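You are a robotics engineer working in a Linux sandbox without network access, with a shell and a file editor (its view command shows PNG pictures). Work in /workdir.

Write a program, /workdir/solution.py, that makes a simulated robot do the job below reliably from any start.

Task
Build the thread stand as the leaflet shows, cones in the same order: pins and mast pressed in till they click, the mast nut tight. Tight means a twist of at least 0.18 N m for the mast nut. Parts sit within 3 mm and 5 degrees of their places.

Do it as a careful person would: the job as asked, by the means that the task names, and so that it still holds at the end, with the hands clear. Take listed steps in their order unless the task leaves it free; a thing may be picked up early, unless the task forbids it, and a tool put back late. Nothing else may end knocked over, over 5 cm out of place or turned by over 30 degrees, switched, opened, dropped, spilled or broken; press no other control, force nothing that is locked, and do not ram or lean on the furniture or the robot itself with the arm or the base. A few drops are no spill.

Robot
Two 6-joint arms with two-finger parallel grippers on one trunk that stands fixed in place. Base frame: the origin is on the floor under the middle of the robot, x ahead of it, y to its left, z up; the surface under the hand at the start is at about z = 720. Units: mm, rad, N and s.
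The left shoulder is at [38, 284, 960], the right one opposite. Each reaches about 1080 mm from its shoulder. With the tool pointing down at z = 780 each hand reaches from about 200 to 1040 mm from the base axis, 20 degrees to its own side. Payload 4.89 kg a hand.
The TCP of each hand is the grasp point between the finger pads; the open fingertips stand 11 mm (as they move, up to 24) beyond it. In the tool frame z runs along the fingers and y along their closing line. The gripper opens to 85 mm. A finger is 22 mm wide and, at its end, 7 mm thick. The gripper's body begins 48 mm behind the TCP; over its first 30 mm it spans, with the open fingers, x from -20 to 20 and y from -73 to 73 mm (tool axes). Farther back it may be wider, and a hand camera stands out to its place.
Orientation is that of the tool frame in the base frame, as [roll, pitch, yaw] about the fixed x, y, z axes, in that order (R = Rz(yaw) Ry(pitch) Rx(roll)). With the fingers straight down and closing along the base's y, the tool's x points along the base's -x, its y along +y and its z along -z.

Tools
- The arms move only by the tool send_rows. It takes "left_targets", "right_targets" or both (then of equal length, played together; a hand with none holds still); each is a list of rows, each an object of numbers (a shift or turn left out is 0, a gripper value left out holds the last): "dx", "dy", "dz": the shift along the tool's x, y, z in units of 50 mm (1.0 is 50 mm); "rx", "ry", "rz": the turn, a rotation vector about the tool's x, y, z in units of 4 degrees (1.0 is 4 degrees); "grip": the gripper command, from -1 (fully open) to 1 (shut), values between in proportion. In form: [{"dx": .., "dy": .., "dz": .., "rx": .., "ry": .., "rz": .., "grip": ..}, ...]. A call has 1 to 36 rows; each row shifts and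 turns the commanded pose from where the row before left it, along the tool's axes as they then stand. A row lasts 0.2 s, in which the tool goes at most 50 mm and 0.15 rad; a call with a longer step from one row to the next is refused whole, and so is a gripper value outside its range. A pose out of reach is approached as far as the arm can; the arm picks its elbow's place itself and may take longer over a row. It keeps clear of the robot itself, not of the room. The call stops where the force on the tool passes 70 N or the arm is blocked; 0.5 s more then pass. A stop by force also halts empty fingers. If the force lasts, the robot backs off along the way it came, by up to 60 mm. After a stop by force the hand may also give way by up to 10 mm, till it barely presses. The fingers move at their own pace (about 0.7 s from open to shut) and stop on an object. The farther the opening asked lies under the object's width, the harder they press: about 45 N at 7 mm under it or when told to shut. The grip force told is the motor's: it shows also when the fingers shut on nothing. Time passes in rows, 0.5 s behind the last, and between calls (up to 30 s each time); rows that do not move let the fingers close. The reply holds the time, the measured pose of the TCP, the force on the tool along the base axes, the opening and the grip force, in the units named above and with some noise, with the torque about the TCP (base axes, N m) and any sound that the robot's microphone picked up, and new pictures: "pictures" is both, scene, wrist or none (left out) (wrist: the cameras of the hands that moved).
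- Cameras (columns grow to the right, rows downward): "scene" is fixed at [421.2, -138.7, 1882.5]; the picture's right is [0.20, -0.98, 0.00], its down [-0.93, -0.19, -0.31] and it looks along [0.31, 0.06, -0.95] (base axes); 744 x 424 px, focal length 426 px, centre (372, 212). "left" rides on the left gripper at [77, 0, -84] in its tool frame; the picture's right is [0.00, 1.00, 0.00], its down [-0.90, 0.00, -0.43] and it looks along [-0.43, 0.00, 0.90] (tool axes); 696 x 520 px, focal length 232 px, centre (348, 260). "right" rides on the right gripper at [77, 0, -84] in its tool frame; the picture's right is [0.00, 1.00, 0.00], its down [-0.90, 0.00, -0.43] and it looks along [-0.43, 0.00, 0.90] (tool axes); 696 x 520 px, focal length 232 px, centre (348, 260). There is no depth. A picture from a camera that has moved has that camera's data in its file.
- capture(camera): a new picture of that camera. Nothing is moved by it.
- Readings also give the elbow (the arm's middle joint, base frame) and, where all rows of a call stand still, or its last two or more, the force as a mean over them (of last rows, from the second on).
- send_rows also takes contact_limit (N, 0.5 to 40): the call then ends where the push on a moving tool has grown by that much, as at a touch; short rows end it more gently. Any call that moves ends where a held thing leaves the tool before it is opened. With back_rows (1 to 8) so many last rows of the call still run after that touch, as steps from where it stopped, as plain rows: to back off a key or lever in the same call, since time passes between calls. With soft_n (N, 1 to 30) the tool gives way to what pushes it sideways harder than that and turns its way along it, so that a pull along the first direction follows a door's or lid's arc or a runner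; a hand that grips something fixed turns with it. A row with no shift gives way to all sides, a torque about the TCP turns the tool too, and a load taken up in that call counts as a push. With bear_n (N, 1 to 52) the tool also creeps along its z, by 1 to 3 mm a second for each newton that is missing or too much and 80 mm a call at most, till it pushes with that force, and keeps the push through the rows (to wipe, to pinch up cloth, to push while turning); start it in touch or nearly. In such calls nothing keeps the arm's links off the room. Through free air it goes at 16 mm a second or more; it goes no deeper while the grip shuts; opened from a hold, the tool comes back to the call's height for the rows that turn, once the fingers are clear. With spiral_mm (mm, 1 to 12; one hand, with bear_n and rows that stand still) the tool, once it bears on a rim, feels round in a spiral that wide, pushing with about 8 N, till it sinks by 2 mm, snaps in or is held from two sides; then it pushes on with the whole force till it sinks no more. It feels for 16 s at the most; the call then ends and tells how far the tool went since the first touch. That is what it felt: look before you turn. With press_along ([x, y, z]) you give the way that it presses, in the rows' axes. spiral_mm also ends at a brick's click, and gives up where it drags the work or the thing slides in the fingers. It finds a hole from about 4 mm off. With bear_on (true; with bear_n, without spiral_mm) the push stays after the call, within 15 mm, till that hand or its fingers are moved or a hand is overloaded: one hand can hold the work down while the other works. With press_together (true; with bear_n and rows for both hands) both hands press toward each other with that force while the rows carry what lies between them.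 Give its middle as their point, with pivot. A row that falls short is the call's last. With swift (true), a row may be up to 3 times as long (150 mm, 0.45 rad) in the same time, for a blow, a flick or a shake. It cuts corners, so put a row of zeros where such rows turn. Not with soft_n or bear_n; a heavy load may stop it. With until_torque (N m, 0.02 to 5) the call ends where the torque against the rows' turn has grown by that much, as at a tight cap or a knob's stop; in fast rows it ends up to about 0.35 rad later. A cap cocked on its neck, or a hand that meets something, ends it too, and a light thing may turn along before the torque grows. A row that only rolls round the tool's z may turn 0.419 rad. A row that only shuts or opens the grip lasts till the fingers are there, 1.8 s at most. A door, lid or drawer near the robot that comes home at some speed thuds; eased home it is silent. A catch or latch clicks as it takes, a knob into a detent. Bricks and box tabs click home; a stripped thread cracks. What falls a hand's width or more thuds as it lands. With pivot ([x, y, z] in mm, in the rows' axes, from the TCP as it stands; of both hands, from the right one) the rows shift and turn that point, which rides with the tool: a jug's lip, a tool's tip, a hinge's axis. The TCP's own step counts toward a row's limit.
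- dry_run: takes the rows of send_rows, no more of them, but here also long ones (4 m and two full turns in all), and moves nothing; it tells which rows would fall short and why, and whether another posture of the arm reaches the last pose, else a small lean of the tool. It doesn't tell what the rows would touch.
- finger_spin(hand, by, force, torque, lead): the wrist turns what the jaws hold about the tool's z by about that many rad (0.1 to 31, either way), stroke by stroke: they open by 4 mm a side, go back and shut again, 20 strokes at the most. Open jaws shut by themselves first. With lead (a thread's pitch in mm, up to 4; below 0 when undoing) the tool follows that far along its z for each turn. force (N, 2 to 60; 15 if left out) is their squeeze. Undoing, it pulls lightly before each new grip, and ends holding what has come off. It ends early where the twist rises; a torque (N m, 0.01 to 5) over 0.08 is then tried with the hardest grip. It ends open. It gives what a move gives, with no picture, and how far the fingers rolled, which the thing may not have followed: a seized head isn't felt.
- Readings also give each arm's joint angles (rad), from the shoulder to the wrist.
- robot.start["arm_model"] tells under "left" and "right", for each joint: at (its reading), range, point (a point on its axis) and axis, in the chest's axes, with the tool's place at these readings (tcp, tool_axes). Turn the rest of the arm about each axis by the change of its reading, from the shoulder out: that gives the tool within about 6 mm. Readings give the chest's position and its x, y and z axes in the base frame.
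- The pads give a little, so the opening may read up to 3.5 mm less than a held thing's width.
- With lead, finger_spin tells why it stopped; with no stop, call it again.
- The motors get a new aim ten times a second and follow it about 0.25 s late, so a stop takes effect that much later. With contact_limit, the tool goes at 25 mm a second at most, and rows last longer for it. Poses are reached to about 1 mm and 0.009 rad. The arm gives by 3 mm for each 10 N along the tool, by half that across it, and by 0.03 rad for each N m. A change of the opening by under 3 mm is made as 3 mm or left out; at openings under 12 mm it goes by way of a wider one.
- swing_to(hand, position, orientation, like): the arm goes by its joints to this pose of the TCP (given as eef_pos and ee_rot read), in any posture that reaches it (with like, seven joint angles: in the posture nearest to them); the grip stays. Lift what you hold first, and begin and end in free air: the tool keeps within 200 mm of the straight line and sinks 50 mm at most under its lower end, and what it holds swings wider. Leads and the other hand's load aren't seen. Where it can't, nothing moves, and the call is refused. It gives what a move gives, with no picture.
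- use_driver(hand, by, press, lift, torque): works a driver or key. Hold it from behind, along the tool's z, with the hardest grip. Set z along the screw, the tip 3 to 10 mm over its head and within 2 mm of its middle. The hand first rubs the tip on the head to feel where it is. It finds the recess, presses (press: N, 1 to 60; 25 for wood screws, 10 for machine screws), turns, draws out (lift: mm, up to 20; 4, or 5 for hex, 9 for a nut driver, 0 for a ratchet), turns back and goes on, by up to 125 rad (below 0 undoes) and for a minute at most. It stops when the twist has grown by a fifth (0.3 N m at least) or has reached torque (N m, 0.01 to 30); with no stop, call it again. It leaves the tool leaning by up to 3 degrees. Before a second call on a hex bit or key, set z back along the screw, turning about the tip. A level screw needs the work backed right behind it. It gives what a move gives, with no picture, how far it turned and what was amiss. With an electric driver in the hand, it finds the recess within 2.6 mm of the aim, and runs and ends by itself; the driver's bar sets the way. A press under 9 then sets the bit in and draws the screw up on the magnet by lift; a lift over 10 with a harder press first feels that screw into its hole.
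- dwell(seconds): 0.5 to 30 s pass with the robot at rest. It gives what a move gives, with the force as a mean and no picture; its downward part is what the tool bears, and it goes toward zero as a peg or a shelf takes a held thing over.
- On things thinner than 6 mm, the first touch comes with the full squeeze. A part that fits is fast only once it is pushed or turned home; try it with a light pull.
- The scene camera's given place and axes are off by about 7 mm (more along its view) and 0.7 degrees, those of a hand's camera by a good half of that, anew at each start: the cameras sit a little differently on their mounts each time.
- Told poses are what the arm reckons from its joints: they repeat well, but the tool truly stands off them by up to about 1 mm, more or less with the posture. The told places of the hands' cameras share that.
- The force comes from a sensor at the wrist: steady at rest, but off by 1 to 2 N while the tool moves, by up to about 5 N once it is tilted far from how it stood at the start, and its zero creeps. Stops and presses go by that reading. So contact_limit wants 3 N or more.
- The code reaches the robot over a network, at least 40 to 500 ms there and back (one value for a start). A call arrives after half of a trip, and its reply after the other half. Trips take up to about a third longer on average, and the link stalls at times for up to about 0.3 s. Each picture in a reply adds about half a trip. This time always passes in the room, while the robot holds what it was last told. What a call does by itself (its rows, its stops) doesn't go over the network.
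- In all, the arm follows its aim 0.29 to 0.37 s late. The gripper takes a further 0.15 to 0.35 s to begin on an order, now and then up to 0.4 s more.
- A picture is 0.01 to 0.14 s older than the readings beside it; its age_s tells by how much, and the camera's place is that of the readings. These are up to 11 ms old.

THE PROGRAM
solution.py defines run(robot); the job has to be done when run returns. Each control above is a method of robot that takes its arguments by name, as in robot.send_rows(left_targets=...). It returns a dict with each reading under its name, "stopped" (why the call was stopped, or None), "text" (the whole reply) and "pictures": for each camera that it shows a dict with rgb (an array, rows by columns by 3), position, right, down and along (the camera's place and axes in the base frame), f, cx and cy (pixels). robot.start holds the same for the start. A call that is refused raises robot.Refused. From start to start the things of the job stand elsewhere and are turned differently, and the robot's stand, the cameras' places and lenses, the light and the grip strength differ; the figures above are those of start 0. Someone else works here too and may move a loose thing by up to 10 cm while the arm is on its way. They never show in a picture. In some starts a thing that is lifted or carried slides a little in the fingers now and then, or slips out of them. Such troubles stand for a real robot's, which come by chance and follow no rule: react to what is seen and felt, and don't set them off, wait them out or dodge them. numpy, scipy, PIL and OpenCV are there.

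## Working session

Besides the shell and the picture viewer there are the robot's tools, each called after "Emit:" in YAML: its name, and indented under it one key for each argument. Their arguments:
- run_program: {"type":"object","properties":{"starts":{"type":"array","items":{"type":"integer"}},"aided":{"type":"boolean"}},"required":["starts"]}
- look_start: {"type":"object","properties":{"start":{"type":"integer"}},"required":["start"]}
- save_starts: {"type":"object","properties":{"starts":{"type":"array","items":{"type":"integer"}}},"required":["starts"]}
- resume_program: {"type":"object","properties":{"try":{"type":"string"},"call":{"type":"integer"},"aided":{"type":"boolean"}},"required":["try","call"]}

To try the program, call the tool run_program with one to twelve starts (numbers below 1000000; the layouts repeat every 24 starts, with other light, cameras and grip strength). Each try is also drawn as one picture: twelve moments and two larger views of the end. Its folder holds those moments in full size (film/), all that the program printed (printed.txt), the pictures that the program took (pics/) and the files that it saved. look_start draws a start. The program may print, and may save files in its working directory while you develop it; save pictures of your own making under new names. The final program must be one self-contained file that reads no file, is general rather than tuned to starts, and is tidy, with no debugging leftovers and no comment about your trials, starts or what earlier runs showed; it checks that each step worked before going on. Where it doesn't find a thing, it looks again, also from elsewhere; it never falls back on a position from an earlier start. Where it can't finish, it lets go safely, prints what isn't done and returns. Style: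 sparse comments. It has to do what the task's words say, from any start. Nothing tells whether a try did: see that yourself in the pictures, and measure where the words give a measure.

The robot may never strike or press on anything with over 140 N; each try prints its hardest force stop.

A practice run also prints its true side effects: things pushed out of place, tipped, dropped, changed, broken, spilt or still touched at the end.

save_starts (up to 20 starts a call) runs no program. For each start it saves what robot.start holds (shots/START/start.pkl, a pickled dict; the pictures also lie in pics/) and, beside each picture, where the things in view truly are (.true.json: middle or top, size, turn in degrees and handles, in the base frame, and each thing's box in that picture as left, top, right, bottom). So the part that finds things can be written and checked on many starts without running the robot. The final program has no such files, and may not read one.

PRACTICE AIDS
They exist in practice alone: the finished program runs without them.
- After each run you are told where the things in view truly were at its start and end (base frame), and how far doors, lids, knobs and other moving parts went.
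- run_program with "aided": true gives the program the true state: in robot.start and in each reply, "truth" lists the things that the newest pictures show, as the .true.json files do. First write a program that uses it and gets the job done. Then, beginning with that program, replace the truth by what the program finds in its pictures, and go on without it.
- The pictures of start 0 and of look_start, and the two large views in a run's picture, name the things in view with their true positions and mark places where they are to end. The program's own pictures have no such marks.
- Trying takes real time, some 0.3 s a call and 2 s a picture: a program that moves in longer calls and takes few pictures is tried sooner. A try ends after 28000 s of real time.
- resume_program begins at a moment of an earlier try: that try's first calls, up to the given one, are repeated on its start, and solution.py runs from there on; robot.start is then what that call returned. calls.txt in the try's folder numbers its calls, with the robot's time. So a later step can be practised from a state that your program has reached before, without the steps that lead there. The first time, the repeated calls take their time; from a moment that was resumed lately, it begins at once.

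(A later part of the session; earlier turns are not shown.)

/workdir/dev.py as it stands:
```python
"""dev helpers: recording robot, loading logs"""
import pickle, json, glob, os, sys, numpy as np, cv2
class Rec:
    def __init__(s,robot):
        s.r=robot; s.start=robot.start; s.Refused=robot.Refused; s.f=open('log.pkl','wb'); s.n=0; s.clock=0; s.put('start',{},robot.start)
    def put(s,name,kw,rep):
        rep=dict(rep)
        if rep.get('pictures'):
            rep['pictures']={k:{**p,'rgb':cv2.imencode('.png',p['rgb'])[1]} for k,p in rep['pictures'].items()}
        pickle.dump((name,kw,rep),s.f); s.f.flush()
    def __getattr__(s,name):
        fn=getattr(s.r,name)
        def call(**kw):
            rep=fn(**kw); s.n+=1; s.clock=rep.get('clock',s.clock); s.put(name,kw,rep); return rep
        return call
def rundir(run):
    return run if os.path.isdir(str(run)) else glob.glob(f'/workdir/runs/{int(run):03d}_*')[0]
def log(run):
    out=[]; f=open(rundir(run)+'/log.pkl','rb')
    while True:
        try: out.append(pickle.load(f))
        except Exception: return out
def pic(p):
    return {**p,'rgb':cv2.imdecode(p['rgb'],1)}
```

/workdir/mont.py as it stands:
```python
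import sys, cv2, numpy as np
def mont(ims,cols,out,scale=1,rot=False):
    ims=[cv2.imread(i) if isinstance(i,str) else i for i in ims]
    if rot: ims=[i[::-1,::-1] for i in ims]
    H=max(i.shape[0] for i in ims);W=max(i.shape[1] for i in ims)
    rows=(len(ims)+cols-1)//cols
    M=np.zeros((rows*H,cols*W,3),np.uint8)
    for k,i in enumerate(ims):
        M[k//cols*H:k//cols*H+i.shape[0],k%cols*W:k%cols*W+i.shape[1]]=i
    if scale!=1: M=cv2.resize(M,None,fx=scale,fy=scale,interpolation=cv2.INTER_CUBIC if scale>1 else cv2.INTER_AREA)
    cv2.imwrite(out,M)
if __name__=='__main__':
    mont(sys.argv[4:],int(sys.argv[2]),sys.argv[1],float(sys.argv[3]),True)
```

```bash
cd /workdir; sed -n 1,330p src/f_job.py
```

```text
# ---------------------------------------------------------------- the job

# Poses of the left hand, z over the table; the right hand mirrors them.
STATIONS = ((640, 430, 340, 0, 0), (620, 110, 340, 0, 0), (800, 90, 340, 0, 0), (830, 400, 340, 0, 0),
            (930, 480, 340, 2.7, -0.35), (930, 160, 340, 2.5, -0.35))
MORE_STATIONS = ((500, 200, 340, 0, 0), (740, 260, 340, 0, 0), (700, 600, 340, 0, 0), (900, 330, 340, 2.6, -0.2))
HOME = (480, 600, 370, 0, 0)
CHECK_POSES = ((0, 0, 210), (0, 0.45, 180), (1.5, 0.1, 180), (2.6, 0, 220), (-1.5, 0.1, 180), (-0.3, -0.25, 180))
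BENEATH = {HOLDER: (PIN_TOP, SEATS[PIN].level), MAST: (SOCKET, 0),
           GUIDE: (MAST, SEATS[MAST].level), NUT: (GUIDE, SEATS[GUIDE].level)}
PECKS = ((0, 0), (1, 0), (-1, 0), (0, 1), (0, -1), (2, 0), (-2, 0), (1, 1), (-1, -1), (1, -1), (-1, 1), (3, 0), (-3, 0))
NUT_TORQUE = 0.3
PATIENCE, SEARCHES = 30, 4  # steps without a part being mounted, and searches in vain


class Hands:
    """Moving, looking, taking and putting down."""

    def __init__(self, robot):
        self.robot, self.bench = robot, Bench()
        self.arms = [Arm(robot, side) for side in ("left", "right")]
        self.duds = []  # places where a part was sought or gripped in vain

    def move(self, arm, *corners, **options):
        """Returns whether the hand touched something."""
        stopped = arm.follow(*corners, **options)
        if stopped and "as much as was asked" not in stopped: note("stop", stopped[:90], arm.p, arm.force)  #DEV
        if arm.held and not arm.gripping():
            arm.wait(1)
            if not arm.gripping():
                lost, arm.held = arm.load(), None
                note("LOST", lost, lost.p, arm.width, arm.squeeze, arm.reply.get("heard"))  #DEV
                arm.jaws(arm.hold[0].width + 12)
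                raise Trouble(f"the {lost} slipped out of the fingers")
        if stopped and "contact_limit" not in options:
            raise Trouble(f"the {arm.side} arm was stopped: {stopped}")
        return bool(stopped)

    def station(self, arm, pose):
        return moved(np.array(pose) * [1, arm.sign, 1, arm.sign, 1], self.bench.z * UP)

    def park(self, *arms):
        for arm in arms:
            if norm(arm.p - self.station(arm, HOME)[:3]) > 20:
                across, down, gap = self.bench.route(arm, self.station(arm, HOME), arm.width)
                self.cross(arm, across + down, gap)

    def cross(self, arm, corners, gap, **options):
        """Follows a planned way, feeling along it if it is tight."""
        if gap < 3: note("tight route", gap, arm.q, corners[-1])  #DEV
        if gap < -8 or self.move(arm, *corners, **options, **({"contact_limit": 8} if gap < 0 else {})):
            raise Trouble(f"something is in the way of the {arm.side} arm")
        arm.aim[:3] = arm.p

    def travel(self, arm, goal, width):
        """Takes an empty hand to a place over the goal; returns the corners of the way down."""
        self.park(*[other for other in self.arms if other is not arm])
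        across, down, gap = self.bench.route(arm, goal, max(width, arm.width))
        self.cross(arm, across, gap)
        if abs(width - arm.width) > 3:
            arm.jaws(width)
        return down or [goal]

    def go(self, arm, goal, width=85):
        self.move(arm, *self.travel(arm, goal, width))

    def carry(self, arm, goal):
        self.cross(arm, *self.bench.low_route(arm, goal), step=26)

    def look(self, arm):
        return View(arm.picture(), arm)

    def look_from(self, arm, q):
        self.go(arm, q)
        return self.look(arm)

    def locate(self, thing, view):
        """Refits a thing that should be in view, or what carries it."""
        bench, thing = self.bench, thing.on or thing
        found, match = refit(thing, [view], bench, [t for t in bench.things if t.on is thing])
        note("locate", thing, found.p - thing.p, wrap(found.yaw - thing.yaw) * 100, match)  #DEV
        if thing.kind is BASE and match < 0.65:
            found = find_slab(BASE, [view], Plan(thing.p[:2], (340, 340), 4.0), thing.p[2])
            if found and mismatch(found, thing) > 6:
                bench.put(thing, found)
                raise Trouble("the base has moved")
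        elif match > 0.4 and mismatch(found, thing) < 25:
            bench.put(thing, found)
        else:
            if thing.kind in PARTS:
                bench.things.remove(thing)
            raise Trouble(f"the {thing} is not where it was")

    def reach_for(self, way, width):
        """Takes the fingers down to the way's pose, as corrected by two looks at the part."""
        arm, part, before = way.arm, way.part, copy.copy(way.part)
        self.bench.failed.append(way.q)
        down = self.travel(arm, backed_off(way.q, 70), width)
        self.locate(part, self.look(arm))
        self.move(arm, *down)
        self.locate(part, self.look(arm))
        turn = part.R @ before.R.T
        q = np.r_[part.p + turn @ (way.q[:3] - before.p), way.q[3] + np.arctan2(turn[1, 0], turn[0, 0]), way.q[4]]
        self.move(arm, backed_off(q, 55))
        arm.idle_force = arm.force
        touched = self.move(arm, q, contact_limit=6)
        note("reach", part, arm.side, q, arm.p - q[:3], touched, arm.force)  #DEV
        if norm(arm.p - q[:3]) > 4:
            self.move(arm, backed_off(q, 70))
            raise Trouble(f"the hand met something on its way to the {part}")
        if touched:
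            self.relax(arm)

    def grasp(self, way):
        bench, arm, part, grip = self.bench, way.arm, way.part, way.hold[0]
        self.reach_for(way, grip.opening)
        arm.jaws(max(grip.width - grip.pinch, 0))
        arm.shut_width = arm.width
        note("grasp", part, arm.width, arm.squeeze, arm.force)  #DEV
        if not (arm.gripping() and -grip.give < arm.width - grip.width < 2.5):
            arm.jaws(grip.opening)
            self.move(arm, backed_off(arm.aim, 70))
            if part.kind in PARTS:
                bench.things.remove(part)
                self.duds.append(part.middle)
            raise Trouble(f"the fingers did not close on the {part}")
        bench.failed.pop()

    def pick(self, way):
        arm, part = way.arm, way.part
        self.grasp(way)
        arm.held, arm.hold = as_held(part, way.hold[0], arm), way.hold
        self.bench.things.remove(part)
        self.move(arm, moved(arm.aim, UP * self.bench.rise(part)))
        arm.clicked = False

    def lower(self, arm, place):
        """Lowers the load till it touches; returns its height over the place."""
        self.move(arm, moved(arm.aim, UP * (place.p[2] - arm.load().p[2] - 2)), contact_limit=5)
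        note("lower", arm.load().p - place.p, arm.force, arm.clicked)  #DEV
        return arm.load().p[2] - place.p[2]

    def push(self, arm, force):
        """Pushes down till the force has grown by that much, unless a click has been heard."""
        if not arm.clicked:
            self.move(arm, moved(arm.aim, -UP * (12 + force / 2)), step=2, contact_limit=force)
            note("push", arm.p, arm.force, arm.clicked)  #DEV

    def relax(self, arm):
        """Takes the push off the work."""
        for _ in range(3):
            push = arm.force[2] - arm.idle_force[2]
            if push < 3:
                break
            self.move(arm, moved(arm.aim, UP * push / 2.2))
        arm.sync()

    def release(self, arm, part):
        arm.held = None
        self.relax(arm)
        arm.jaws(arm.hold[0].width + 12)
        self.move(arm, withdrawn(arm.aim, self.bench.way_out(part)))

    def put_down(self, way):
        arm, spot = way.arm, way.part
        self.carry(arm, holding(arm, spot, way.q[3], 25))
        arm.idle_force = arm.force
        self.lower(arm, spot)
        self.bench.things.append(spot)
        self.release(arm, spot)


class Stocktaker(Hands):
    """Finding out where everything is, at the start and after a mishap."""

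    def __init__(self, robot):
        super().__init__(robot)
        self.base = Thing(BASE, np.zeros(3))
        self.bench.seats = [
            Thing(kind, np.array([0.0, y, SEATS[kind].level]), colour=colour * (kind is CONE), on=self.base, mounted=True)
            for kind in PARTS for y, colour in zip((0,) if kind in (MAST, GUIDE, NUT) else PLACES, CONE_ORDER)]
        self.views, self.stock = [], []  # the last survey in which all was accounted for, and what it showed
        self.strays, self.futile = [], 0  # parts found again, and searches in a row that left one missing

    def sweep(self, arm, stations):
        return [self.look_from(arm, self.station(arm, pose)) for pose in stations]

    def survey(self, stations=STATIONS):
        return [view for arm in self.arms for view in self.sweep(arm, stations)]

    def check_camera(self, arm):
        """Surveys the arm's side and calibrates its camera on the guide."""
        z, views = self.bench.z, self.sweep(arm, STATIONS)
        table = Plan((700, 0), (250, 400), 10).level(z)
        arm.table_colour = np.median([np.median(v.sample(v.rgb, table)[v.shows(table)], 0) for v in views[:4]], 0)
        guide = find_guide(views, Plan(), z + 18) or find_guide(self.sweep(arm, MORE_STATIONS), Plan(), z + 18)
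        if guide is None:
            raise Trouble("the guide was not found")
        bearing = arm.bearing(guide.p)
        spot = (arm.shoulder + heading(bearing) * min(apart(guide.p, arm.shoulder), 740))[:2]
        self.go(arm, np.r_[spot, z + 340, bearing, 0])
        close = []
        for yaw, tilt, height in CHECK_POSES:
            self.move(arm, np.r_[spot, z + height, bearing + yaw, tilt])
            close.append(self.look(arm))
        self.move(arm, np.r_[spot, z + 340, bearing, 0])
        arm.camera_fix, eyelets = calibrate(close, guide)
        arm.table = eyelets - 28
        for view in views:
            view.refresh()
        self.views += views
        note("camera", arm.side, arm.camera_fix, arm.table)  #DEV
        dev.pickle.dump({a.side: (a.camera_fix, a.table or 720, a.table_colour) for a in self.arms}, open("cal.pkl", "wb"))  #DEV

    def missing(self):
        """The seats for which no part is known."""
        parts = [t for kind in PARTS for t in self.bench.loose(kind)] + [arm.held for arm in self.arms if arm.held]
        names, seats = [str(part) for part in parts], []
        for seat in self.bench.seats:
            if str(seat) in names:
                names.remove(str(seat))
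            else:
                seats.append(seat)
        return seats

    def take_stock(self):
        """Finds the kit as it is laid out at the start."""
        bench = self.bench
        bench.z = np.mean([arm.table for arm in self.arms])
        self.find_kit(self.views)
        if self.missing() or not bench.one(LEAFLET):
            self.find_kit(self.views + self.survey(MORE_STATIONS))
        if not (bench.one(BASE) and bench.one(RACK)):
            self.views = self.survey()
            raise Trouble("the base or the rack was not found")
        self.remember(self.views)

    def find_kit(self, views):
        bench, z, coarse, fine = self.bench, self.bench.z, Plan(cell=4.0), Plan()
        base, rack = find_slab(BASE, views, coarse, z), find_slab(RACK, views, coarse, z)
        bench.things = []
        if not (base and rack):
            return
        bench.put(self.base, base)
        bench.things += [self.base, rack] + self.rack_places(PIN, rack) + self.rack_places(MAST, rack)
        leaflet = find_leaflet(views, coarse, z, base)
        for kind in (PAD, HOLDER, CONE, NUT):
            for part in find_upright(kind, views, fine, z + 18 * (kind is PAD)):
                printed = leaflet and leaflet.distance(part.p) < 10
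                twice = any(apart(t.p, part.p) < 25 for t in bench.things if t.kind in PARTS)
                if str(part) in map(str, self.missing()) and not (printed or twice):
                    bench.things.append(part)
        bench.things += pad_board(bench.all(PAD), z)
        guide = find_guide(views, fine, z + 18)
        if guide:
            guide = fit(nearest(views, guide.p), guide, (3, 2, 1.5))[0]
            bench.things += [guide, Thing(CRADLE, guide.at(0, 0, -18), guide.R)]
            bench.things += [Thing(TRESTLE, guide.at(0, y, -18), guide.R) for y in (-82, 82)]
        bench.wall = max([t.p[0] + 45 for t in bench.things] + [leaflet.p[0] + 150 if leaflet else rack.p[0] + 200])
        bench.things += [leaflet] if leaflet else []

    @staticmethod
    def rack_places(kind, rack):
        holes = {PIN: RACK_PINS, MAST: (RACK_MAST,)}.get(kind, ())
        return [Thing(kind, rack.at(0, y, RACK_FLOOR), rack.R, on=rack) for y in holes]

    def remember(self, views):
        self.views, self.stock = views, [copy.copy(thing) for thing in self.bench.things]
        note("stock", [(str(t), t.p[:2].round()) for t in self.stock if t.kind in PARTS + (BASE,) and not t.mounted], "missing", list(map(str, self.missing())))  #DEV

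    def review(self):
        """Looks the table over again, and searches for the parts that are not where they were."""
        bench, views = self.bench, self.survey()
        for thing in list(bench.things):
            if thing.kind in PARTS + (BASE, RACK) and not thing.on:
                blockers = [t for t in bench.things if t.kind in PARTS and t is not thing]
                found, match = refit(thing, nearest(views, thing.middle), bench, blockers)
                if thing.kind in PARTS:
                    if match < 0.25:
                        note("pruned", thing, thing.p, match)  #DEV
                        bench.things.remove(thing)
                elif match > 0.6:
                    bench.put(thing, found)
                else:
                    bench.put(thing, find_slab(thing.kind, views, Plan(cell=4.0), bench.z) or thing)
        for seat in self.missing():
            self.seek(seat, views, self.views)
        if self.missing():
            more = self.survey(MORE_STATIONS)
            for seat in self.missing():
                self.seek(seat, more, [])
        self.futile = self.futile + 1 if self.missing() else 0
        if not self.missing():
            self.remember(views)

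    def berths(self, wanted):
        """The holes and posts into or onto which a part like this may have fallen."""
        bench = self.bench
        places = self.rack_places(wanted.kind, bench.one(RACK))
        if wanted.kind is bench.seats[0].kind:
            places += [Thing(s.kind, s.p, s.R, wanted.colour, s.on) for s in bench.seats if s.kind is wanted.kind]
        return [place for place in places if all(apart(place.p, t.p) > 6 for t in bench.all(wanted.kind))]

    def seek(self, wanted, views, earlier):
        bench = self.bench
        known = [t for t in bench.things if t.kind in PARTS + (LEAFLET,)]
        gone = [t for t in self.stock if t.kind in PARTS and not any(
            k.kind is t.kind and norm(k.p - t.p) < 4 for k in known)]
        news = [view.news(old, gone, known) for view, old in itertools.zip_longest(views, earlier)]
        guesses = guess_strays(wanted, news, bench) + [(novelty(place, news) - 0.3, place) for place in self.berths(wanted)]
        guesses, leads = sorted(guesses, key=lambda g: -g[0]), []
        while guesses:
            score, spot = guesses[0][0], guesses[0][1].middle
            near = [guess for _, guess in guesses if apart(guess.middle, spot) < 35]
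            guesses = [g for g in guesses if g[1] not in near]
            part, match = recognise(near, nearest(views, spot), bench)
            leads.append(((score + 2 * match) * 0.65 ** sum(apart(spot, dud) < 35 for dud in self.duds), part, near))
        leads.sort(key=lambda lead: -lead[0])
        leads = [a for i, a in enumerate(leads) if all(apart(a[1].middle, b[1].middle) > 20 for b in leads[:i])]
        note("guesses", wanted, [(p.middle.round(), round(float(s), 2)) for s, p, _ in leads[:6]])  #DEV
        best, found = 0.55, None
        for score, part, near in leads[:3]:
            part, match = recognise([part] + near, self.inspect(part), bench)
            note("recognised", part, part.middle, part.axis.round(2).tolist(), match, score, bool(part.on))  #DEV
            if match > 0.22 and match + score / 4 > best:
                best, found = match + score / 4, part
            if best > 0.75:
                break
```

```bash
cd /workdir; sed -n 330,660p src/f_job.py; cat build.py x_inject.py x_resume.py
```

```text
                break
            self.duds.append(near[0].middle)
        if found:
            self.adopt(found)

    def inspect(self, thing):
        """Close views of a thing from three sides."""
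        height = max(150, 0.7 * np.ptp(thing.kind.skin, axis=0).max())
        rounds = [[self.bench.vantage(arm, thing.middle, arm.bearing(thing.p) + turn, height)
                   for turn in (np.pi, 1.2, -1.2)] for arm in self.arms]
        ways = min(rounds, key=lambda ways: sum(min(way.cost, 30) for way in ways))
        return [self.look_from(way.arm, way.q) for way in ways if way.cost < np.inf]

    def adopt(self, part):
        """A part that only needs to lie on its seat may stay if it is found there."""
        for seat in self.bench.seats:
            if str(seat) == str(part) and part.kind in (PAD, HOLDER, CONE, GUIDE) and mismatch(part, seat) < 4:
                return self.bench.fill(seat)
        self.bench.things.append(part)
        self.strays.append(part)


class Job(Stocktaker):
    def __init__(self, robot):
        super().__init__(robot)
        self.doubt = False
        self.attempts = 0  # at mounting the part in hand
        self.prepared_for = None

    def seats_for(self, kind):
        return [seat for seat in self.bench.seats if seat.kind is kind]

    # ---- mounting

    def approach(self, way):
        """Brings the load just over its seat, aiming at what it has to go on or in."""
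        arm, seat, yaw = way.arm, way.part, way.q[3]
        fitting = SEATS[seat.kind]
        side = heading(yaw + np.pi / 2)
        aside = 45 * side * np.sign(side @ (arm.shoulder - seat.p)) * (seat.kind in (HOLDER, GUIDE))
        self.carry(arm, moved(holding(arm, seat, yaw, fitting.hover), aside))
        view = self.look(arm)
        self.locate(seat, view)
        place = copy.copy(seat)
        if seat.kind in BENEATH:
            kind, level = BENEATH[seat.kind]
            expected = Thing(kind, seat.p + UP * (level - fitting.level), seat.R)
            found, match = fit([view], expected, (5, 3, 2, 1.5), leeway=(3, 3, 1))
            note("under", expected, found.p - expected.p, match)  #DEV
            if match > 0.55 and apart(found.p, expected.p) < 5:
                place.p = place.p + found.p - expected.p
        self.move(arm, holding(arm, place, yaw, fitting.hover))
        arm.idle_force = arm.force
        if not self.move(arm, holding(arm, place, yaw, fitting.entry + 5), contact_limit=5):
            arm.settle(place.p, arm.held.p)

    def peck(self, arm, seat):
        """One try at the seat; returns how high over it the load stops."""
        height = self.lower(arm, seat)
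        if seat.kind in PRESSED:
            self.push(arm, 20 if height < SEATS[seat.kind].caught else 14)
        return arm.load().p[2] - seat.p[2]

    def insert(self, arm, seat):
        """Lets the load down, trying round the aim till it clicks or sinks in. It may have slid in the fingers."""
        fitting, aim, tries = SEATS[seat.kind], arm.aim.copy(), []
        for ahead, aside in PECKS:
            q = moved(aim, spin(aim[3]) @ [ahead, aside, 0] * fitting.step)
            if tries:
                self.move(arm, moved(arm.aim, UP * (aim[2] - arm.aim[2])), q)
            tries.append((self.peck(arm, seat), q))
            if arm.clicked or seat.kind is not PIN and tries[-1][0] < fitting.caught:
                return
            aim[2] = max(aim[2], arm.p[2] + 4 + fitting.entry * (seat.kind in PRESSED))
            low, q = min(tries, key=lambda t: t[0])
            if max(height for height, _ in tries) - low > 0.7 * fitting.entry:
                if low < tries[-1][0]:
                    self.move(arm, moved(arm.aim, UP * (aim[2] - arm.aim[2])), np.r_[q[:2], aim[2:]])
                if self.peck(arm, seat) < low + 3:
                    return
        self.move(arm, moved(arm.aim, UP * (aim[2] - arm.aim[2] + 10)))
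        raise Trouble(f"the {seat} stuck {tries[-1][0]:.0f} mm over its place")

    def press(self, seat):
        """Presses a pin or the mast home with shut fingertips; returns whether it is home."""
        top, ways = seat.at(0, 0, seat.kind.height), []
        for arm in self.arms:
            yaws = arm.bearing(top) + np.radians(np.arange(-180, 181, 12))
            q = np.array([np.r_[top + UP * fingertip(0), yaw, 0] for yaw in yaws])
            others = self.bench.having([t for t in self.bench.things if apart(t.p, top) > 6 or t.kind is BASE])
            cost = others.rate(arm, np.stack([q, moved(q, 20 * UP)]), 0)
            ways.append(Way(cost.min(), arm, q=q[cost.argmin()]))
        way = cheapest(ways)
        if way.cost == np.inf:
            return False
        arm = way.arm
        self.go(arm, moved(way.q, 20 * UP), 0)
        arm.settle(top)
        arm.clicked = False
        touched = self.move(arm, moved(arm.aim, -25 * UP), contact_limit=5)
        if touched:
            self.push(arm, 36)
            self.push(arm, 12)
        home = touched and (arm.clicked or abs(arm.p[2] - way.q[2]) < 1.2)
        self.move(arm, moved(way.q, 20 * UP))
        return home

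    def screw(self, arm, way, most, **options):
        """Turns the nut till the twist rises; returns how far the fingers rolled and why they stopped."""
        rolled, stopped = 0.0, None
        while not stopped and rolled < most:
            reply = arm.read(self.robot.finger_spin(hand=arm.side, by=12 * way, force=20, lead=float(way), **options))
            rolled, stopped = rolled + max(abs(reply["fingers rolled"]), 1), reply["stopped"]
            note("spin", arm.p, arm.q[3], rolled, stopped, reply.get("heard"))  #DEV
        arm.sync()
        return rolled, str(stopped)

    def tighten(self, arm):
        """Returns whether the nut ran down its whole thread and came tight; if not, it is undone."""
        arm.held = None
        rolled, stopped = self.screw(arm, 1, 70, torque=NUT_TORQUE)
        tight = rolled > 25 and "rose to the torque" in stopped
        if not tight:
            self.screw(arm, -1, 44)
        return tight

    def mount(self, arm):
        bench, kind = self.bench, arm.held.kind
        seats = [seat for seat in self.seats_for(bench.seats[0].kind) if str(seat) == str(arm.held)]
        way = cheapest(w for seat in seats for w in bench.ways(arm, seat, [arm.hold], True))
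        self.attempts += 1
        if way.cost == np.inf or self.attempts > 2:
            return self.get_rid(arm)
        seat = way.part
        bench.failed.append(way.q)
        try:
            self.approach(way)
            self.insert(arm, seat)
        except Trouble:
            if not (kind in PRESSED and arm.clicked):
                raise
        bench.failed.pop()
        home = self.tighten(arm) if kind is NUT else arm.clicked
        standing = Thing(kind, seat.p, seat.R, seat.colour, self.base)
        bench.things.append(standing)
        self.release(arm, seat)
        if kind in PRESSED:
            home = home or self.press(seat)
        elif kind is not NUT:
            bench.things.remove(standing)
            found, match = fit([self.look(arm)], seat, (4, 2.5, 1.5))
            note("verify", seat, found.p - seat.p, wrap(found.yaw - seat.yaw) * 100, match)  #DEV
            home = match > 0.45 and apart(found.p, seat.p) < 4.5
        if not home:
            raise Trouble(f"the {seat} is not home")
        bench.things = [thing for thing in bench.things if thing is not standing]
        bench.fill(seat)

    # ---- making room and reach

    def get_rid(self, arm):
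        spots = self.bench.free_spots(arm.load(), self.views)
        way = cheapest(w for spot in spots for w in self.bench.ways(arm, spot, [arm.hold], True))
        if way.cost == np.inf:
            raise Trouble(f"there is no room to put the {arm.held} down")
        self.put_down(way)

    def set_aside(self, part, later, worth=np.inf):
        """Moves a part to a free spot from which it can be taken to its seat later, if that costs less than worth."""
        later, options = later.having([t for t in later.things if t is not part]), []
        for spot in self.bench.free_spots(part, self.views):
            there = self.bench.transfer(self.arms, [part], [spot])
            if total_cost(there) < np.inf:
                onward = total_cost(later.transfer(self.arms, [spot], self.seats_for(part.kind)))
                if onward < worth:
                    options.append((total_cost(there) + onward + 8 * needs_standing(spot), there))
        if options:
            cost, (take, give) = min(options, key=lambda option: option[0])
            note("aside", part, give.part.p, cost, take.arm.side, take.q, give.q)  #DEV
            self.pick(take)
            self.attempts = 0
            self.put_down(give)
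        return bool(options)

    def make_room(self, part):
        """Moves the loose part that is most in the way of taking this one."""
        bench = self.bench
        others = [t for kind in PARTS for t in bench.loose(kind) if t is not part]
        cleared = bench.having([t for t in bench.things if t not in others])
        way = cheapest(w for arm in self.arms for w in cleared.ways(arm, part, holds_for(part.kind)))
        if way.cost == np.inf or not others:
            return False
        path = np.stack([way.q, backed_off(way.q, 70)])
        other = min(others, key=lambda t: bench.having([t]).clearance(way.arm, path, way.hold[0].opening).min())
        note("make room", other)  #DEV
        return self.set_aside(other, bench)

    def shove(self, part):
        """Pushes a part that no grip can get at out into the open."""
        shoves = [shove for arm in self.arms for shove in self.bench.shoves(arm, part)]
        way, stroke = min(shoves, key=lambda shove: shove[0].cost, default=(Way(np.inf), None))
        note("shove", part, way.cost, way.arm and way.arm.side, way.q, stroke)  #DEV
        if way.cost == np.inf:
            return False
        arm = way.arm
        self.reach_for(way, 0)
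        self.bench.things.remove(part)
        self.doubt = True
        self.move(arm, moved(arm.aim, stroke), contact_limit=8)
        clear = moved(arm.aim, -4 * unit(stroke))
        self.move(arm, clear, moved(clear, 70 * UP))
        return True

    def draw_base_near(self):
        """Slides the base a little if no hand could stand upright over the mast."""
        base, bench = self.base, self.bench
        others = [t for t in bench.things if t is not base and t.on is not base]

        def stretch(shift):
            top = base.p + shift + UP * 294
            return min(arm.links(np.r_[top, arm.bearing(top), 0])["stretch"] for arm in self.arms)

        if stretch(0) < MAX_STRETCH - 1.5:
            return False
        shifts = sorted((np.array([x, y, 0]) for x in range(-120, 1, 4) for y in range(-120, 121, 4)), key=norm)
        shift = next((s for s in shifts
                      if stretch(s) < MAX_STRETCH - 8 and min(t.distance(base.skin + s).min() for t in others) > 6), None)
        way = cheapest(w for arm in self.arms for w in bench.ways(arm, base, holds_for(BASE)))
        note("drag", shift, way.cost)  #DEV
        if shift is None or way.cost == np.inf:
            return False
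        arm = way.arm
        self.grasp(way)
        self.move(arm, moved(arm.aim, shift * (1 + 2 / norm(shift))), step=6)
        self.move(arm, arm.q)
        arm.jaws(44)
        self.move(arm, backed_off(arm.aim, 70))
        bench.put(base, base.shifted(shift))
        self.doubt = True
        return True

    def clear_ahead(self, kind):
        """Moves a part now if it would be hard to get at once the stand is built up."""
        bench = self.bench
        before = [seat for seat in bench.seats if PARTS.index(seat.kind) < PARTS.index(kind)]
        later = bench.having([t for t in bench.things if t.mounted or all(t.kind is not s.kind for s in before)] + before)
        for part in bench.loose(kind) if before else ():
            cost = total_cost(later.transfer(self.arms, [part], self.seats_for(kind)))
            if cost > 9:
                return self.set_aside(part, later, cost - 4)
        return False

    # ---- deciding

    def next_part(self):
        bench, kind = self.bench, self.bench.seats[0].kind
        for seat in self.missing():
            if seat.kind is kind:
                raise Trouble(f"the {seat} was not found")
        if self.prepared_for is not kind:
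            if self.draw_base_near() or self.clear_ahead(GUIDE) or self.clear_ahead(NUT):
                return
            self.prepared_for = kind
        parts = [part for part in bench.loose(kind) if part in self.strays][:1] or bench.loose(kind)
        take, give = bench.transfer(self.arms, parts, self.seats_for(kind))
        note("====", kind.name, take.cost, give.cost, take.arm and take.arm.side, take.q, give.q)  #DEV
        part = take.part or parts[0]
        if (take.part is None or needs_standing(part)) and self.set_aside(part, bench):
            return
        if take.part is None:
            if self.make_room(part) or self.shove(part):
                return
            bench.things.remove(part)
            self.duds.append(part.middle)
            raise Trouble(f"the {part} is out of reach")
        self.pick(take)
        self.attempts = 0

    def step(self):
        for arm in self.arms:
            if arm.table is None:
                return self.check_camera(arm)
            if arm.held:
                return self.mount(arm)
        if not self.stock:
            self.take_stock()
        elif self.doubt:
            self.review()
        else:
            return self.next_part()
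        self.doubt = False

    def build(self):
        """Works till the stand is built or nothing helps any more; returns what last went wrong."""
        idle, trouble = 0, None
        while self.bench.seats and idle < PATIENCE and self.futile < SEARCHES:
            left = len(self.bench.seats)
            try:
                self.step()
            except Trouble as caught:
                note("TROUBLE", caught)  #DEV
                trouble, self.doubt = caught, True
            if len(self.bench.seats) < left:
                idle, self.doubt = 0, False
            else:
                idle += 1
        return trouble

    def let_go(self):
        for arm in self.arms:
            try:
                if arm.held:
                    self.get_rid(arm)
                self.park(arm)
            except Trouble as trouble:
                print(f"The {arm.side} hand could not withdraw: {trouble}.")


def run(robot):
    robot = dev.Rec(robot)  #DEV
    global REC; REC = robot  #DEV
    job = Job(robot)
    trouble = job.build()
    job.let_go()
    if job.bench.seats:
        print(f"Not finished: {trouble}. Still to mount: {', '.join(map(str, job.bench.seats))}.")
        robot.capture(camera="scene")  #DEV
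import glob,sys
src=''.join(open(f).read() for f in sorted(glob.glob('/workdir/src/[a-y]_*.py')))
if 'final' in sys.argv:
    src=''.join(l for l in src.splitlines(True) if '#DEV' not in l)
else:
    if len(sys.argv)>1: src+="\n\nimport sys\nsys.path.insert(0,'/workdir')\nimport dev\n"
    else:
        d=open('/workdir/dev.py').read()
        src+="\n\nimport pickle, types\n"+d[d.index('class Rec'):d.index('def rundir')]+"dev=types.SimpleNamespace(Rec=Rec,pickle=pickle)\n"
    src+='''
np.set_printoptions(suppress=True,precision=1,linewidth=250)
def note(*a):
    f=lambda x: f'{x:.2f}' if isinstance(x,float) else str(x)
    open('notes.txt','a').write(f'{REC.n} t{REC.clock:.0f} '+' '.join(map(f,a))+'\\n')
'''
    for a in sys.argv[1:]: src+=open(a).read()
open('/workdir/solution.py','w').write(src)
import os, random
START=int(os.getcwd().split('start')[-1]); RNG=random.Random(START)
PLANS=[({PIN:.35,MAST:1,NUT:1},0),({CONE:.3,GUIDE:1,NUT:.5},0)]
ODDS,STOP=PLANS[START%2]; LIMIT=2600
_carry=Hands.carry; LAST=[None]
def carry(self,arm,goal):
    key=len(self.bench.seats)
    if RNG.random()<ODDS.get(arm.held.kind,0)*(1 if key!=LAST[0] else .15):
        LAST[0]=key
        corners=[arm.aim,*self.bench.low_route(arm,goal)[0]]
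        poses=np.concatenate([between(a,b,26) for a,b in zip(corners,corners[1:])])[:36]
        k=RNG.randrange(max(len(poses)-2,1)); rows=arm.rows(poses[:k+4]); rows[k]['grip']=1-(arm.hold[0].width+6)/42.5
        note('INJECT',arm.held,arm.held.carried(poses[min(k+1,len(poses)-1),:3],tool_axes(poses[min(k+1,len(poses)-1)])).p)
        arm.send(rows); arm.wait(1); arm.shut_width=99
        self.move(arm,arm.aim)
    _carry(self,arm,goal)
Hands.carry=carry
_step=Job.step
class Done(Exception): pass
def step(self):
    if len(self.bench.seats)<=STOP and STOP or REC.clock>LIMIT: raise Done
    _step(self)
Job.step=step
_run=run
def run(robot):
    try: _run(robot)
    except Done: print('stopped')
import json, pickle, glob
CFG=json.load(open('/workdir/resume.json'))
class Done(Exception): pass
def run(robot):
    global REC; robot=REC=dev.Rec(robot)
    d=f"/workdir/runs/{CFG['run']}"; c=pickle.load(open(f"/workdir/cases/{CFG['run']}.pkl",'rb'))[CFG['case']]; L=dev.log(d)
    cal=pickle.load(open(d+'/cal.pkl','rb')); pickle.dump(cal,open('cal.pkl','wb'))
    job=Job(robot); b=job.bench; K={k.name:k for k in FLAT+PARTS+(LEAFLET,)}
    def things(ds,pool=None):
        out=[Thing(K[x['kind']],x['p'].copy(),x['R'].copy(),x['colour'],None,x['mounted']) for x in ds]
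        for t,x in zip(out,ds):
            if x['on']: t.on=next(o for o in (pool or out) if o.kind.name==x['on'])
        return out
    b.z,b.wall=c['z'],c['wall']; b.things=things(c['things']); b.seats=things(c['seats'],b.things); job.base=b.one(BASE); job.stock=things(c['stock'])
    for a in job.arms: a.camera_fix,a.table,a.table_colour=cal[a.side]
    def view(i):
        side=L[i][1]['camera']; a=[a for a in job.arms if a.side==side][0]; now=a.reply
        a.read(next(L[k][2] for k in range(i-1,0,-1) if L[k][0]!='capture')); v=View(dev.pic(L[i][2]['pictures'][side]),a); a.read(now); return v
    job.views=[view(i) for i in c['earlier']]; first=[[view(i) for i in c['views']]]; survey=job.survey
    job.survey=lambda *a: first.pop() if first else survey(*a)
    job.doubt=True; job.prepared_for=b.seats[0].kind; stop=len(b.seats)-CFG.get('parts',1); step=job.step; t0=robot.start['clock']
    def stepped():
        if len(b.seats)<=stop or REC.clock>t0+CFG.get('limit',700): raise Done
        step()
    job.step=stepped
    try: print(job.build())
    except Done: print('stopped',len(b.seats)-stop)
    job.let_go()
```

```bash
cd /workdir; cat rp.py h.py t32.py; ls cases; ls runs | tail -15; cat core.py
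```

```text
# replays a logged run with the source that made it; dumps every stray search to cases/
import sys,os,glob,pickle,numpy as np,dev
run,srcdir=sys.argv[1],sys.argv[2]; d=glob.glob(f'/workdir/runs/{run}')[0]; L=dev.log(d)
os.makedirs(f'/workdir/tmp/{run}',exist_ok=True); os.chdir(f'/workdir/tmp/{run}')
G={'__name__':'sol'}
import types; mod=types.ModuleType('sol'); sys.modules['sol']=mod; G=mod.__dict__
for f in sorted(glob.glob(f'/workdir/{srcdir}/[a-y]_*.py')): exec(compile(open(f).read(),f,'exec'),G)
for f in sys.argv[3:]: exec(compile(open('/workdir/'+f).read(),f,'exec'),G)
class End(Exception): pass
class R:
    def __init__(s): s.start=L[0][2]; s.n=0; s.clock=0; s.Refused=KeyError
    def __getattr__(s,name):
        def call(**kw):
            s.n+=1
            if s.n>=len(L): raise End('log ended')
            if L[s.n][0]!=name: raise End(f'diverged at {s.n}')
            rep=dict(L[s.n][2]); s.clock=rep.get('clock',s.clock)
            if rep.get('pictures'): rep['pictures']={k:dev.pic(p) for k,p in rep['pictures'].items()}
            return rep
        return call
rob=R(); G['REC']=rob; G['note']=lambda *a:None; G['dev']=dev
_look=G['Hands'].look
def look(self,arm):
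    v=_look(self,arm); v.n=rob.n; return v
G['Hands'].look=look
plain=lambda t:dict(kind=t.kind.name,p=t.p.copy(),R=t.R.copy(),colour=t.colour,mounted=t.mounted,on=t.on.kind.name if t.on else None)
cases=[]; S=G['Stocktaker']; _seek=S.seek; _insp=S.inspect; _adopt=S.adopt
def seek(self,wanted,views,earlier):
    b=self.bench
    cases.append(dict(run=run,n=rob.n,wanted=plain(wanted),things=[plain(t) for t in b.things],seats=[plain(t) for t in b.seats],stock=[plain(t) for t in self.stock],z=b.z,wall=b.wall,views=[v.n for v in views],earlier=[v.n for v in earlier],inspections=[],adopted=None))
    _seek(self,wanted,views,earlier)
def inspect(self,thing):
    vs=_insp(self,thing); cases[-1]['inspections'].append((plain(thing),[v.n for v in vs])); return vs
def adopt(self,part):
    cases[-1]['adopted']=plain(part); _adopt(self,part)
S.seek,S.inspect,S.adopt=seek,inspect,adopt
job=G['Job'](rob)
try: job.build()
except Exception as e: print(run,'ended',repr(e),rob.n,len(L))
os.makedirs('/workdir/cases',exist_ok=True); pickle.dump(cases,open(f'/workdir/cases/{run}.pkl','wb')); print(run,len(cases),'cases')
from core import *
KINDS={k.name:k for k in (BASE,RACK,BOARD,PEDESTAL,CRADLE,TRESTLE,LEAFLET,PIN,PAD,HOLDER,CONE,MAST,GUIDE,NUT)}
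TRUE={'pin':'spool pin','pad':'pad','holder':'holder','cone':'thread cone','mast':'mast','guide':'guide','nut':'nut'}
def things(ds,pool=None):
    out=[Thing(KINDS[d['kind']],d['p'].copy(),d['R'].copy(),d['colour'],None,d['mounted']) for d in ds]
    for t,d in zip(out,ds):
        if d['on']: t.on=next(o for o in (pool or out) if o.kind.name==d['on'])
    return out
def bench_of(c):
    b=Bench(); b.z,b.wall=c['z'],c['wall']; b.things=things(c['things']); b.seats=things(c['seats'],b.things); return b
def truth_of(c,L,b,lo,hi):
    """true centres of unaccounted parts of the wanted kind"""
    w=c['wanted']; out={}
    for i in range(lo,min(hi+1,len(L))):
        for t in L[i][2].get('truth',[]):
            if TRUE[w['kind']] in t['name'] and w['colour'] in t['name'] and 'board' not in t['name'] and not(w['kind']=='mast' and 'nut' in t['name']) and 'cradle' not in t['name']:
                p=np.array(t['centre'],float)
                if all(norm(p-k.middle)>8 for k in b.all(KINDS[w['kind']])): out[tuple(np.round(p/10))]=(p,t.get('tilt'))
    return list(out.values())
def load_cases(pattern='*'):
    for f in sorted(glob.glob(f'/workdir/cases/{pattern}.pkl')):
        cs=pickle.load(open(f,'rb'))
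        if not cs: continue
        L,view,z=replay(cs[0]['run'])
        for k,c in enumerate(cs): yield k,c,L,view
# leads and close recognition for each stray search; argv: pattern, [cases]
from h import *
import sys,core,os
pat=sys.argv[1]; only=[int(a) for a in sys.argv[2:]]
last=None
for k,c,L,view in load_cases(pat):
    if only and k not in only: continue
    if not c['earlier'] or os.environ.get('KIND',c['wanted']['kind'])!=c['wanted']['kind']: continue
    b=bench_of(c); hi=max([c['n']]+[i for _,ids in c['inspections'] for i in ids])
    tr=truth_of(c,L,b,c['views'][0],hi)
    if not only and (not tr or last is not None and len(tr)==1 and norm(tr[0][0]-last)<3): continue
    if tr: last=tr[0][0]
    j=Job(FakeRobot(L[0][2])); j.bench=b; j.stock=things(c['stock']); j.base=b.one(BASE)
    wanted=[s for s in b.seats if s.kind.name==c['wanted']['kind'] and s.colour==c['wanted']['colour']][0]
    views=[view(i) for i in c['views']]; earlier=[view(i) for i in c['earlier']]
    log=[]
    def inspect(t):
        lead,ids=min(c['inspections'],key=lambda x:apart(things([{**x[0],'on':None}])[0].middle,t.middle))
        d=apart(things([{**lead,'on':None}])[0].middle,t.middle)
        return [view(i) for i in ids] if d<70 else nearest(views,t.middle)
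    err=lambda p: min([norm(p-t[0]) for t in tr],default=-1)
    def note(*a):
        if a[0]=='guesses': log.append('leads '+' '.join(f'{s:.2f}@{err(p):.0f}' for p,s in a[2][:5]))
        if a[0]=='recognised': log.append(f'rec {a[4]:.2f}@{err(a[2]):.0f} t{np.degrees(np.arccos(a[3][2])):.0f}')
    core.note=note; j.inspect=inspect; j.adopt=lambda p: log.append(f'ADOPT@{err(p.middle):.1f}')
    t0=time.time(); j.seek(wanted,views,earlier)
    print(c['run'][-3:],k,c['wanted']['colour'],c['wanted']['kind'],[t[1] for t in tr],*log,f'{time.time()-t0:.0f}s',flush=True)
019_start74.pkl
019_start77.pkl
019_start81.pkl
019_start90.pkl
019_start95.pkl
020_start100.pkl
020_start101.pkl
020_start102.pkl
020_start103.pkl
020_start104.pkl
020_start106.pkl
020_start108.pkl
020_start112.pkl
020_start113.pkl
020_start117.pkl
020_start99.pkl
021_start102
022_start102
023_start102
024_start120
024_start121
024_start122
024_start123
024_start124
024_start125
024_start126
024_start127
024_start128
024_start129
024_start130
024_start131
import glob as _g
for _f in sorted(_g.glob('/workdir/src/[a-y]_*.py')): exec(compile(open(_f).read(),_f,'exec'))
note=lambda *a: None
np.set_printoptions(suppress=True,precision=2,linewidth=170)
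import dev, data, glob, pickle, time
from mont import mont
class FakeRobot:
    def __init__(s,start): s.start=start
def load_survey(start):
    L=dev.log(glob.glob(f'/workdir/runs/01[123]_start{start}')[0])
    arms={s:Arm(FakeRobot(L[0][2]),s) for s in ('left','right')}; V={'left':[],'right':[]}
    for name,kw,rep in L[1:]:
        if name=='send_rows':
            for s in arms:
                if s+'_targets' in kw: arms[s].read(rep)
        elif kw['camera'] in arms: V[kw['camera']].append(View(dev.pic(rep['pictures'][kw['camera']]),arms[kw['camera']]))
    return arms,V,L[0][2]['truth']+[t for _,_,r in L[1:] for t in r.get('truth',[])]
def save(ims,cols,scale=1,name='a'):
    mont([np.ascontiguousarray(np.clip(i if i.ndim==3 else np.dstack([i]*3),0,255).astype(np.uint8)[...,::-1]) for i in ims],cols,f'/workdir/v/{name}.png',scale)
def overlay(view,things,zoom=3,pad=25,box=None,text=''):
    pts=[]
    for t in things:
        e=edge_points(view,t,view.hand); pts.append(view.project(t.to_world(e[:,0])))
    pts=np.concatenate(pts) if pts else np.zeros((0,2))
    if box is None:
        c=(pts.min(0)+pts.max(0))/2 if len(pts) else view.project(things[0].p); h=(np.ptp(pts,axis=0).max()/2+pad) if len(pts) else 60
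    else: c,h=np.array(box[:2]),box[2]
    S=zoom if zoom>20 else int(2*h*zoom); k=S/(2*h)
    M=np.array([[-k,0,S/2+k*c[0]],[0,-k,S/2+k*c[1]]])
    im=cv2.warpAffine(np.clip(view.rgb,0,255).astype(np.uint8),M,(S,S),flags=cv2.INTER_CUBIC)
    for p in pts@M[:,:2].T+M[:,2]: cv2.circle(im,(int(p[0]*8),int(p[1]*8)),8,(0,255,0),-1,cv2.LINE_AA,3)
    cv2.putText(im,text,(2,12),0,0.42,(255,0,255),1)
    return im
def calibrated(s):
    arms,V,T=load_survey(s); cal=pickle.load(open('/workdir/cal.pkl','rb'))
    for side,a in arms.items():
        a.camera_fix,a.table,a.table_colour=cal[s,side]; a.table=getattr(a,"table",None) or 720
        for v in V[side]: v.refresh()
    T=list({(t['name'],round(t['centre'][0]),round(t['centre'][1])):t for t in T}.values())
    return arms,V,T
class _A: pass
def old(path,width=85):
    rep=pickle.load(open('/workdir/runs/'+path+'.pkl','rb')); side,p=list(rep['pictures'].items())[0]
    a=_A(); a.held=None; a.camera_fix=np.load('/workdir/fix_l.npy' if side=='left' else '/workdir/fix_c.npy'); a.table=getattr(a,"table",None) or 720; a.width=width
    M=np.array([p['right'],p['down'],p['along']]); a.R=M.T@np.array([[0,1,0],[-.9,0,-.43],[-.43,0,.9]]); a.p=np.array(p['position'])-a.R@[77,0,-84]
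    a.table_colour=np.full(3,140.); v=View(p,a); P=Plan((700,0),(250,500),10).level(720); a.table_colour=np.median(v.sample(v.rgb,P)[v.shows(P)],0)
    return v
def replay(run):
    """views of a dev run by call number, with the calibration that the run found"""
    L=dev.log(run if '/' in str(run) else glob.glob(f'/workdir/runs/{run}*')[0])
    arms={s:Arm(FakeRobot(L[0][2]),s) for s in ('left','right')}; V={}; lazy={}
    import copy
    for i,(name,kw,rep) in enumerate(L[1:],1):
        if name!='capture':
            for s in arms:
                if s+'_eef_pos' in rep: arms[s].read(rep)
        elif kw['camera'] in arms: lazy[i]=(rep['pictures'][kw['camera']],copy.copy(arms[kw['camera']]))
    cf=dev.rundir(run if '/' in str(run) else glob.glob(f'/workdir/runs/{run}*')[0])+'/cal.pkl'
    import os
    if os.path.exists(cf): cal=pickle.load(open(cf,'rb'))
    else:
        cal={}
        for s,a in arms.items():
            ids=[i for i in lazy if lazy[i][1].side==s][:10]; vs=[]
            for i in ids: v=View(dev.pic(lazy[i][0]),lazy[i][1]); v.arm=a; vs.append(v)
            P=Plan((700,0),(250,400),10).level(720); a.table_colour=np.median([np.median(v.sample(v.rgb,P)[v.shows(P)],0) for v in vs[:4]],0)
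            fix,z=calibrate(vs[4:],find_guide(vs[:4],Plan(),738)); cal[s]=(fix,z-28,a.table_colour)
        pickle.dump(cal,open(cf,'wb'))
    def view(i):
        p,a=lazy[i]; a.camera_fix,a.table,a.table_colour=cal[a.side]; a.table=getattr(a,"table",None) or 720
        return View(dev.pic(p),a)
    return L,view,np.mean([c[1] for c in cal.values()])
```

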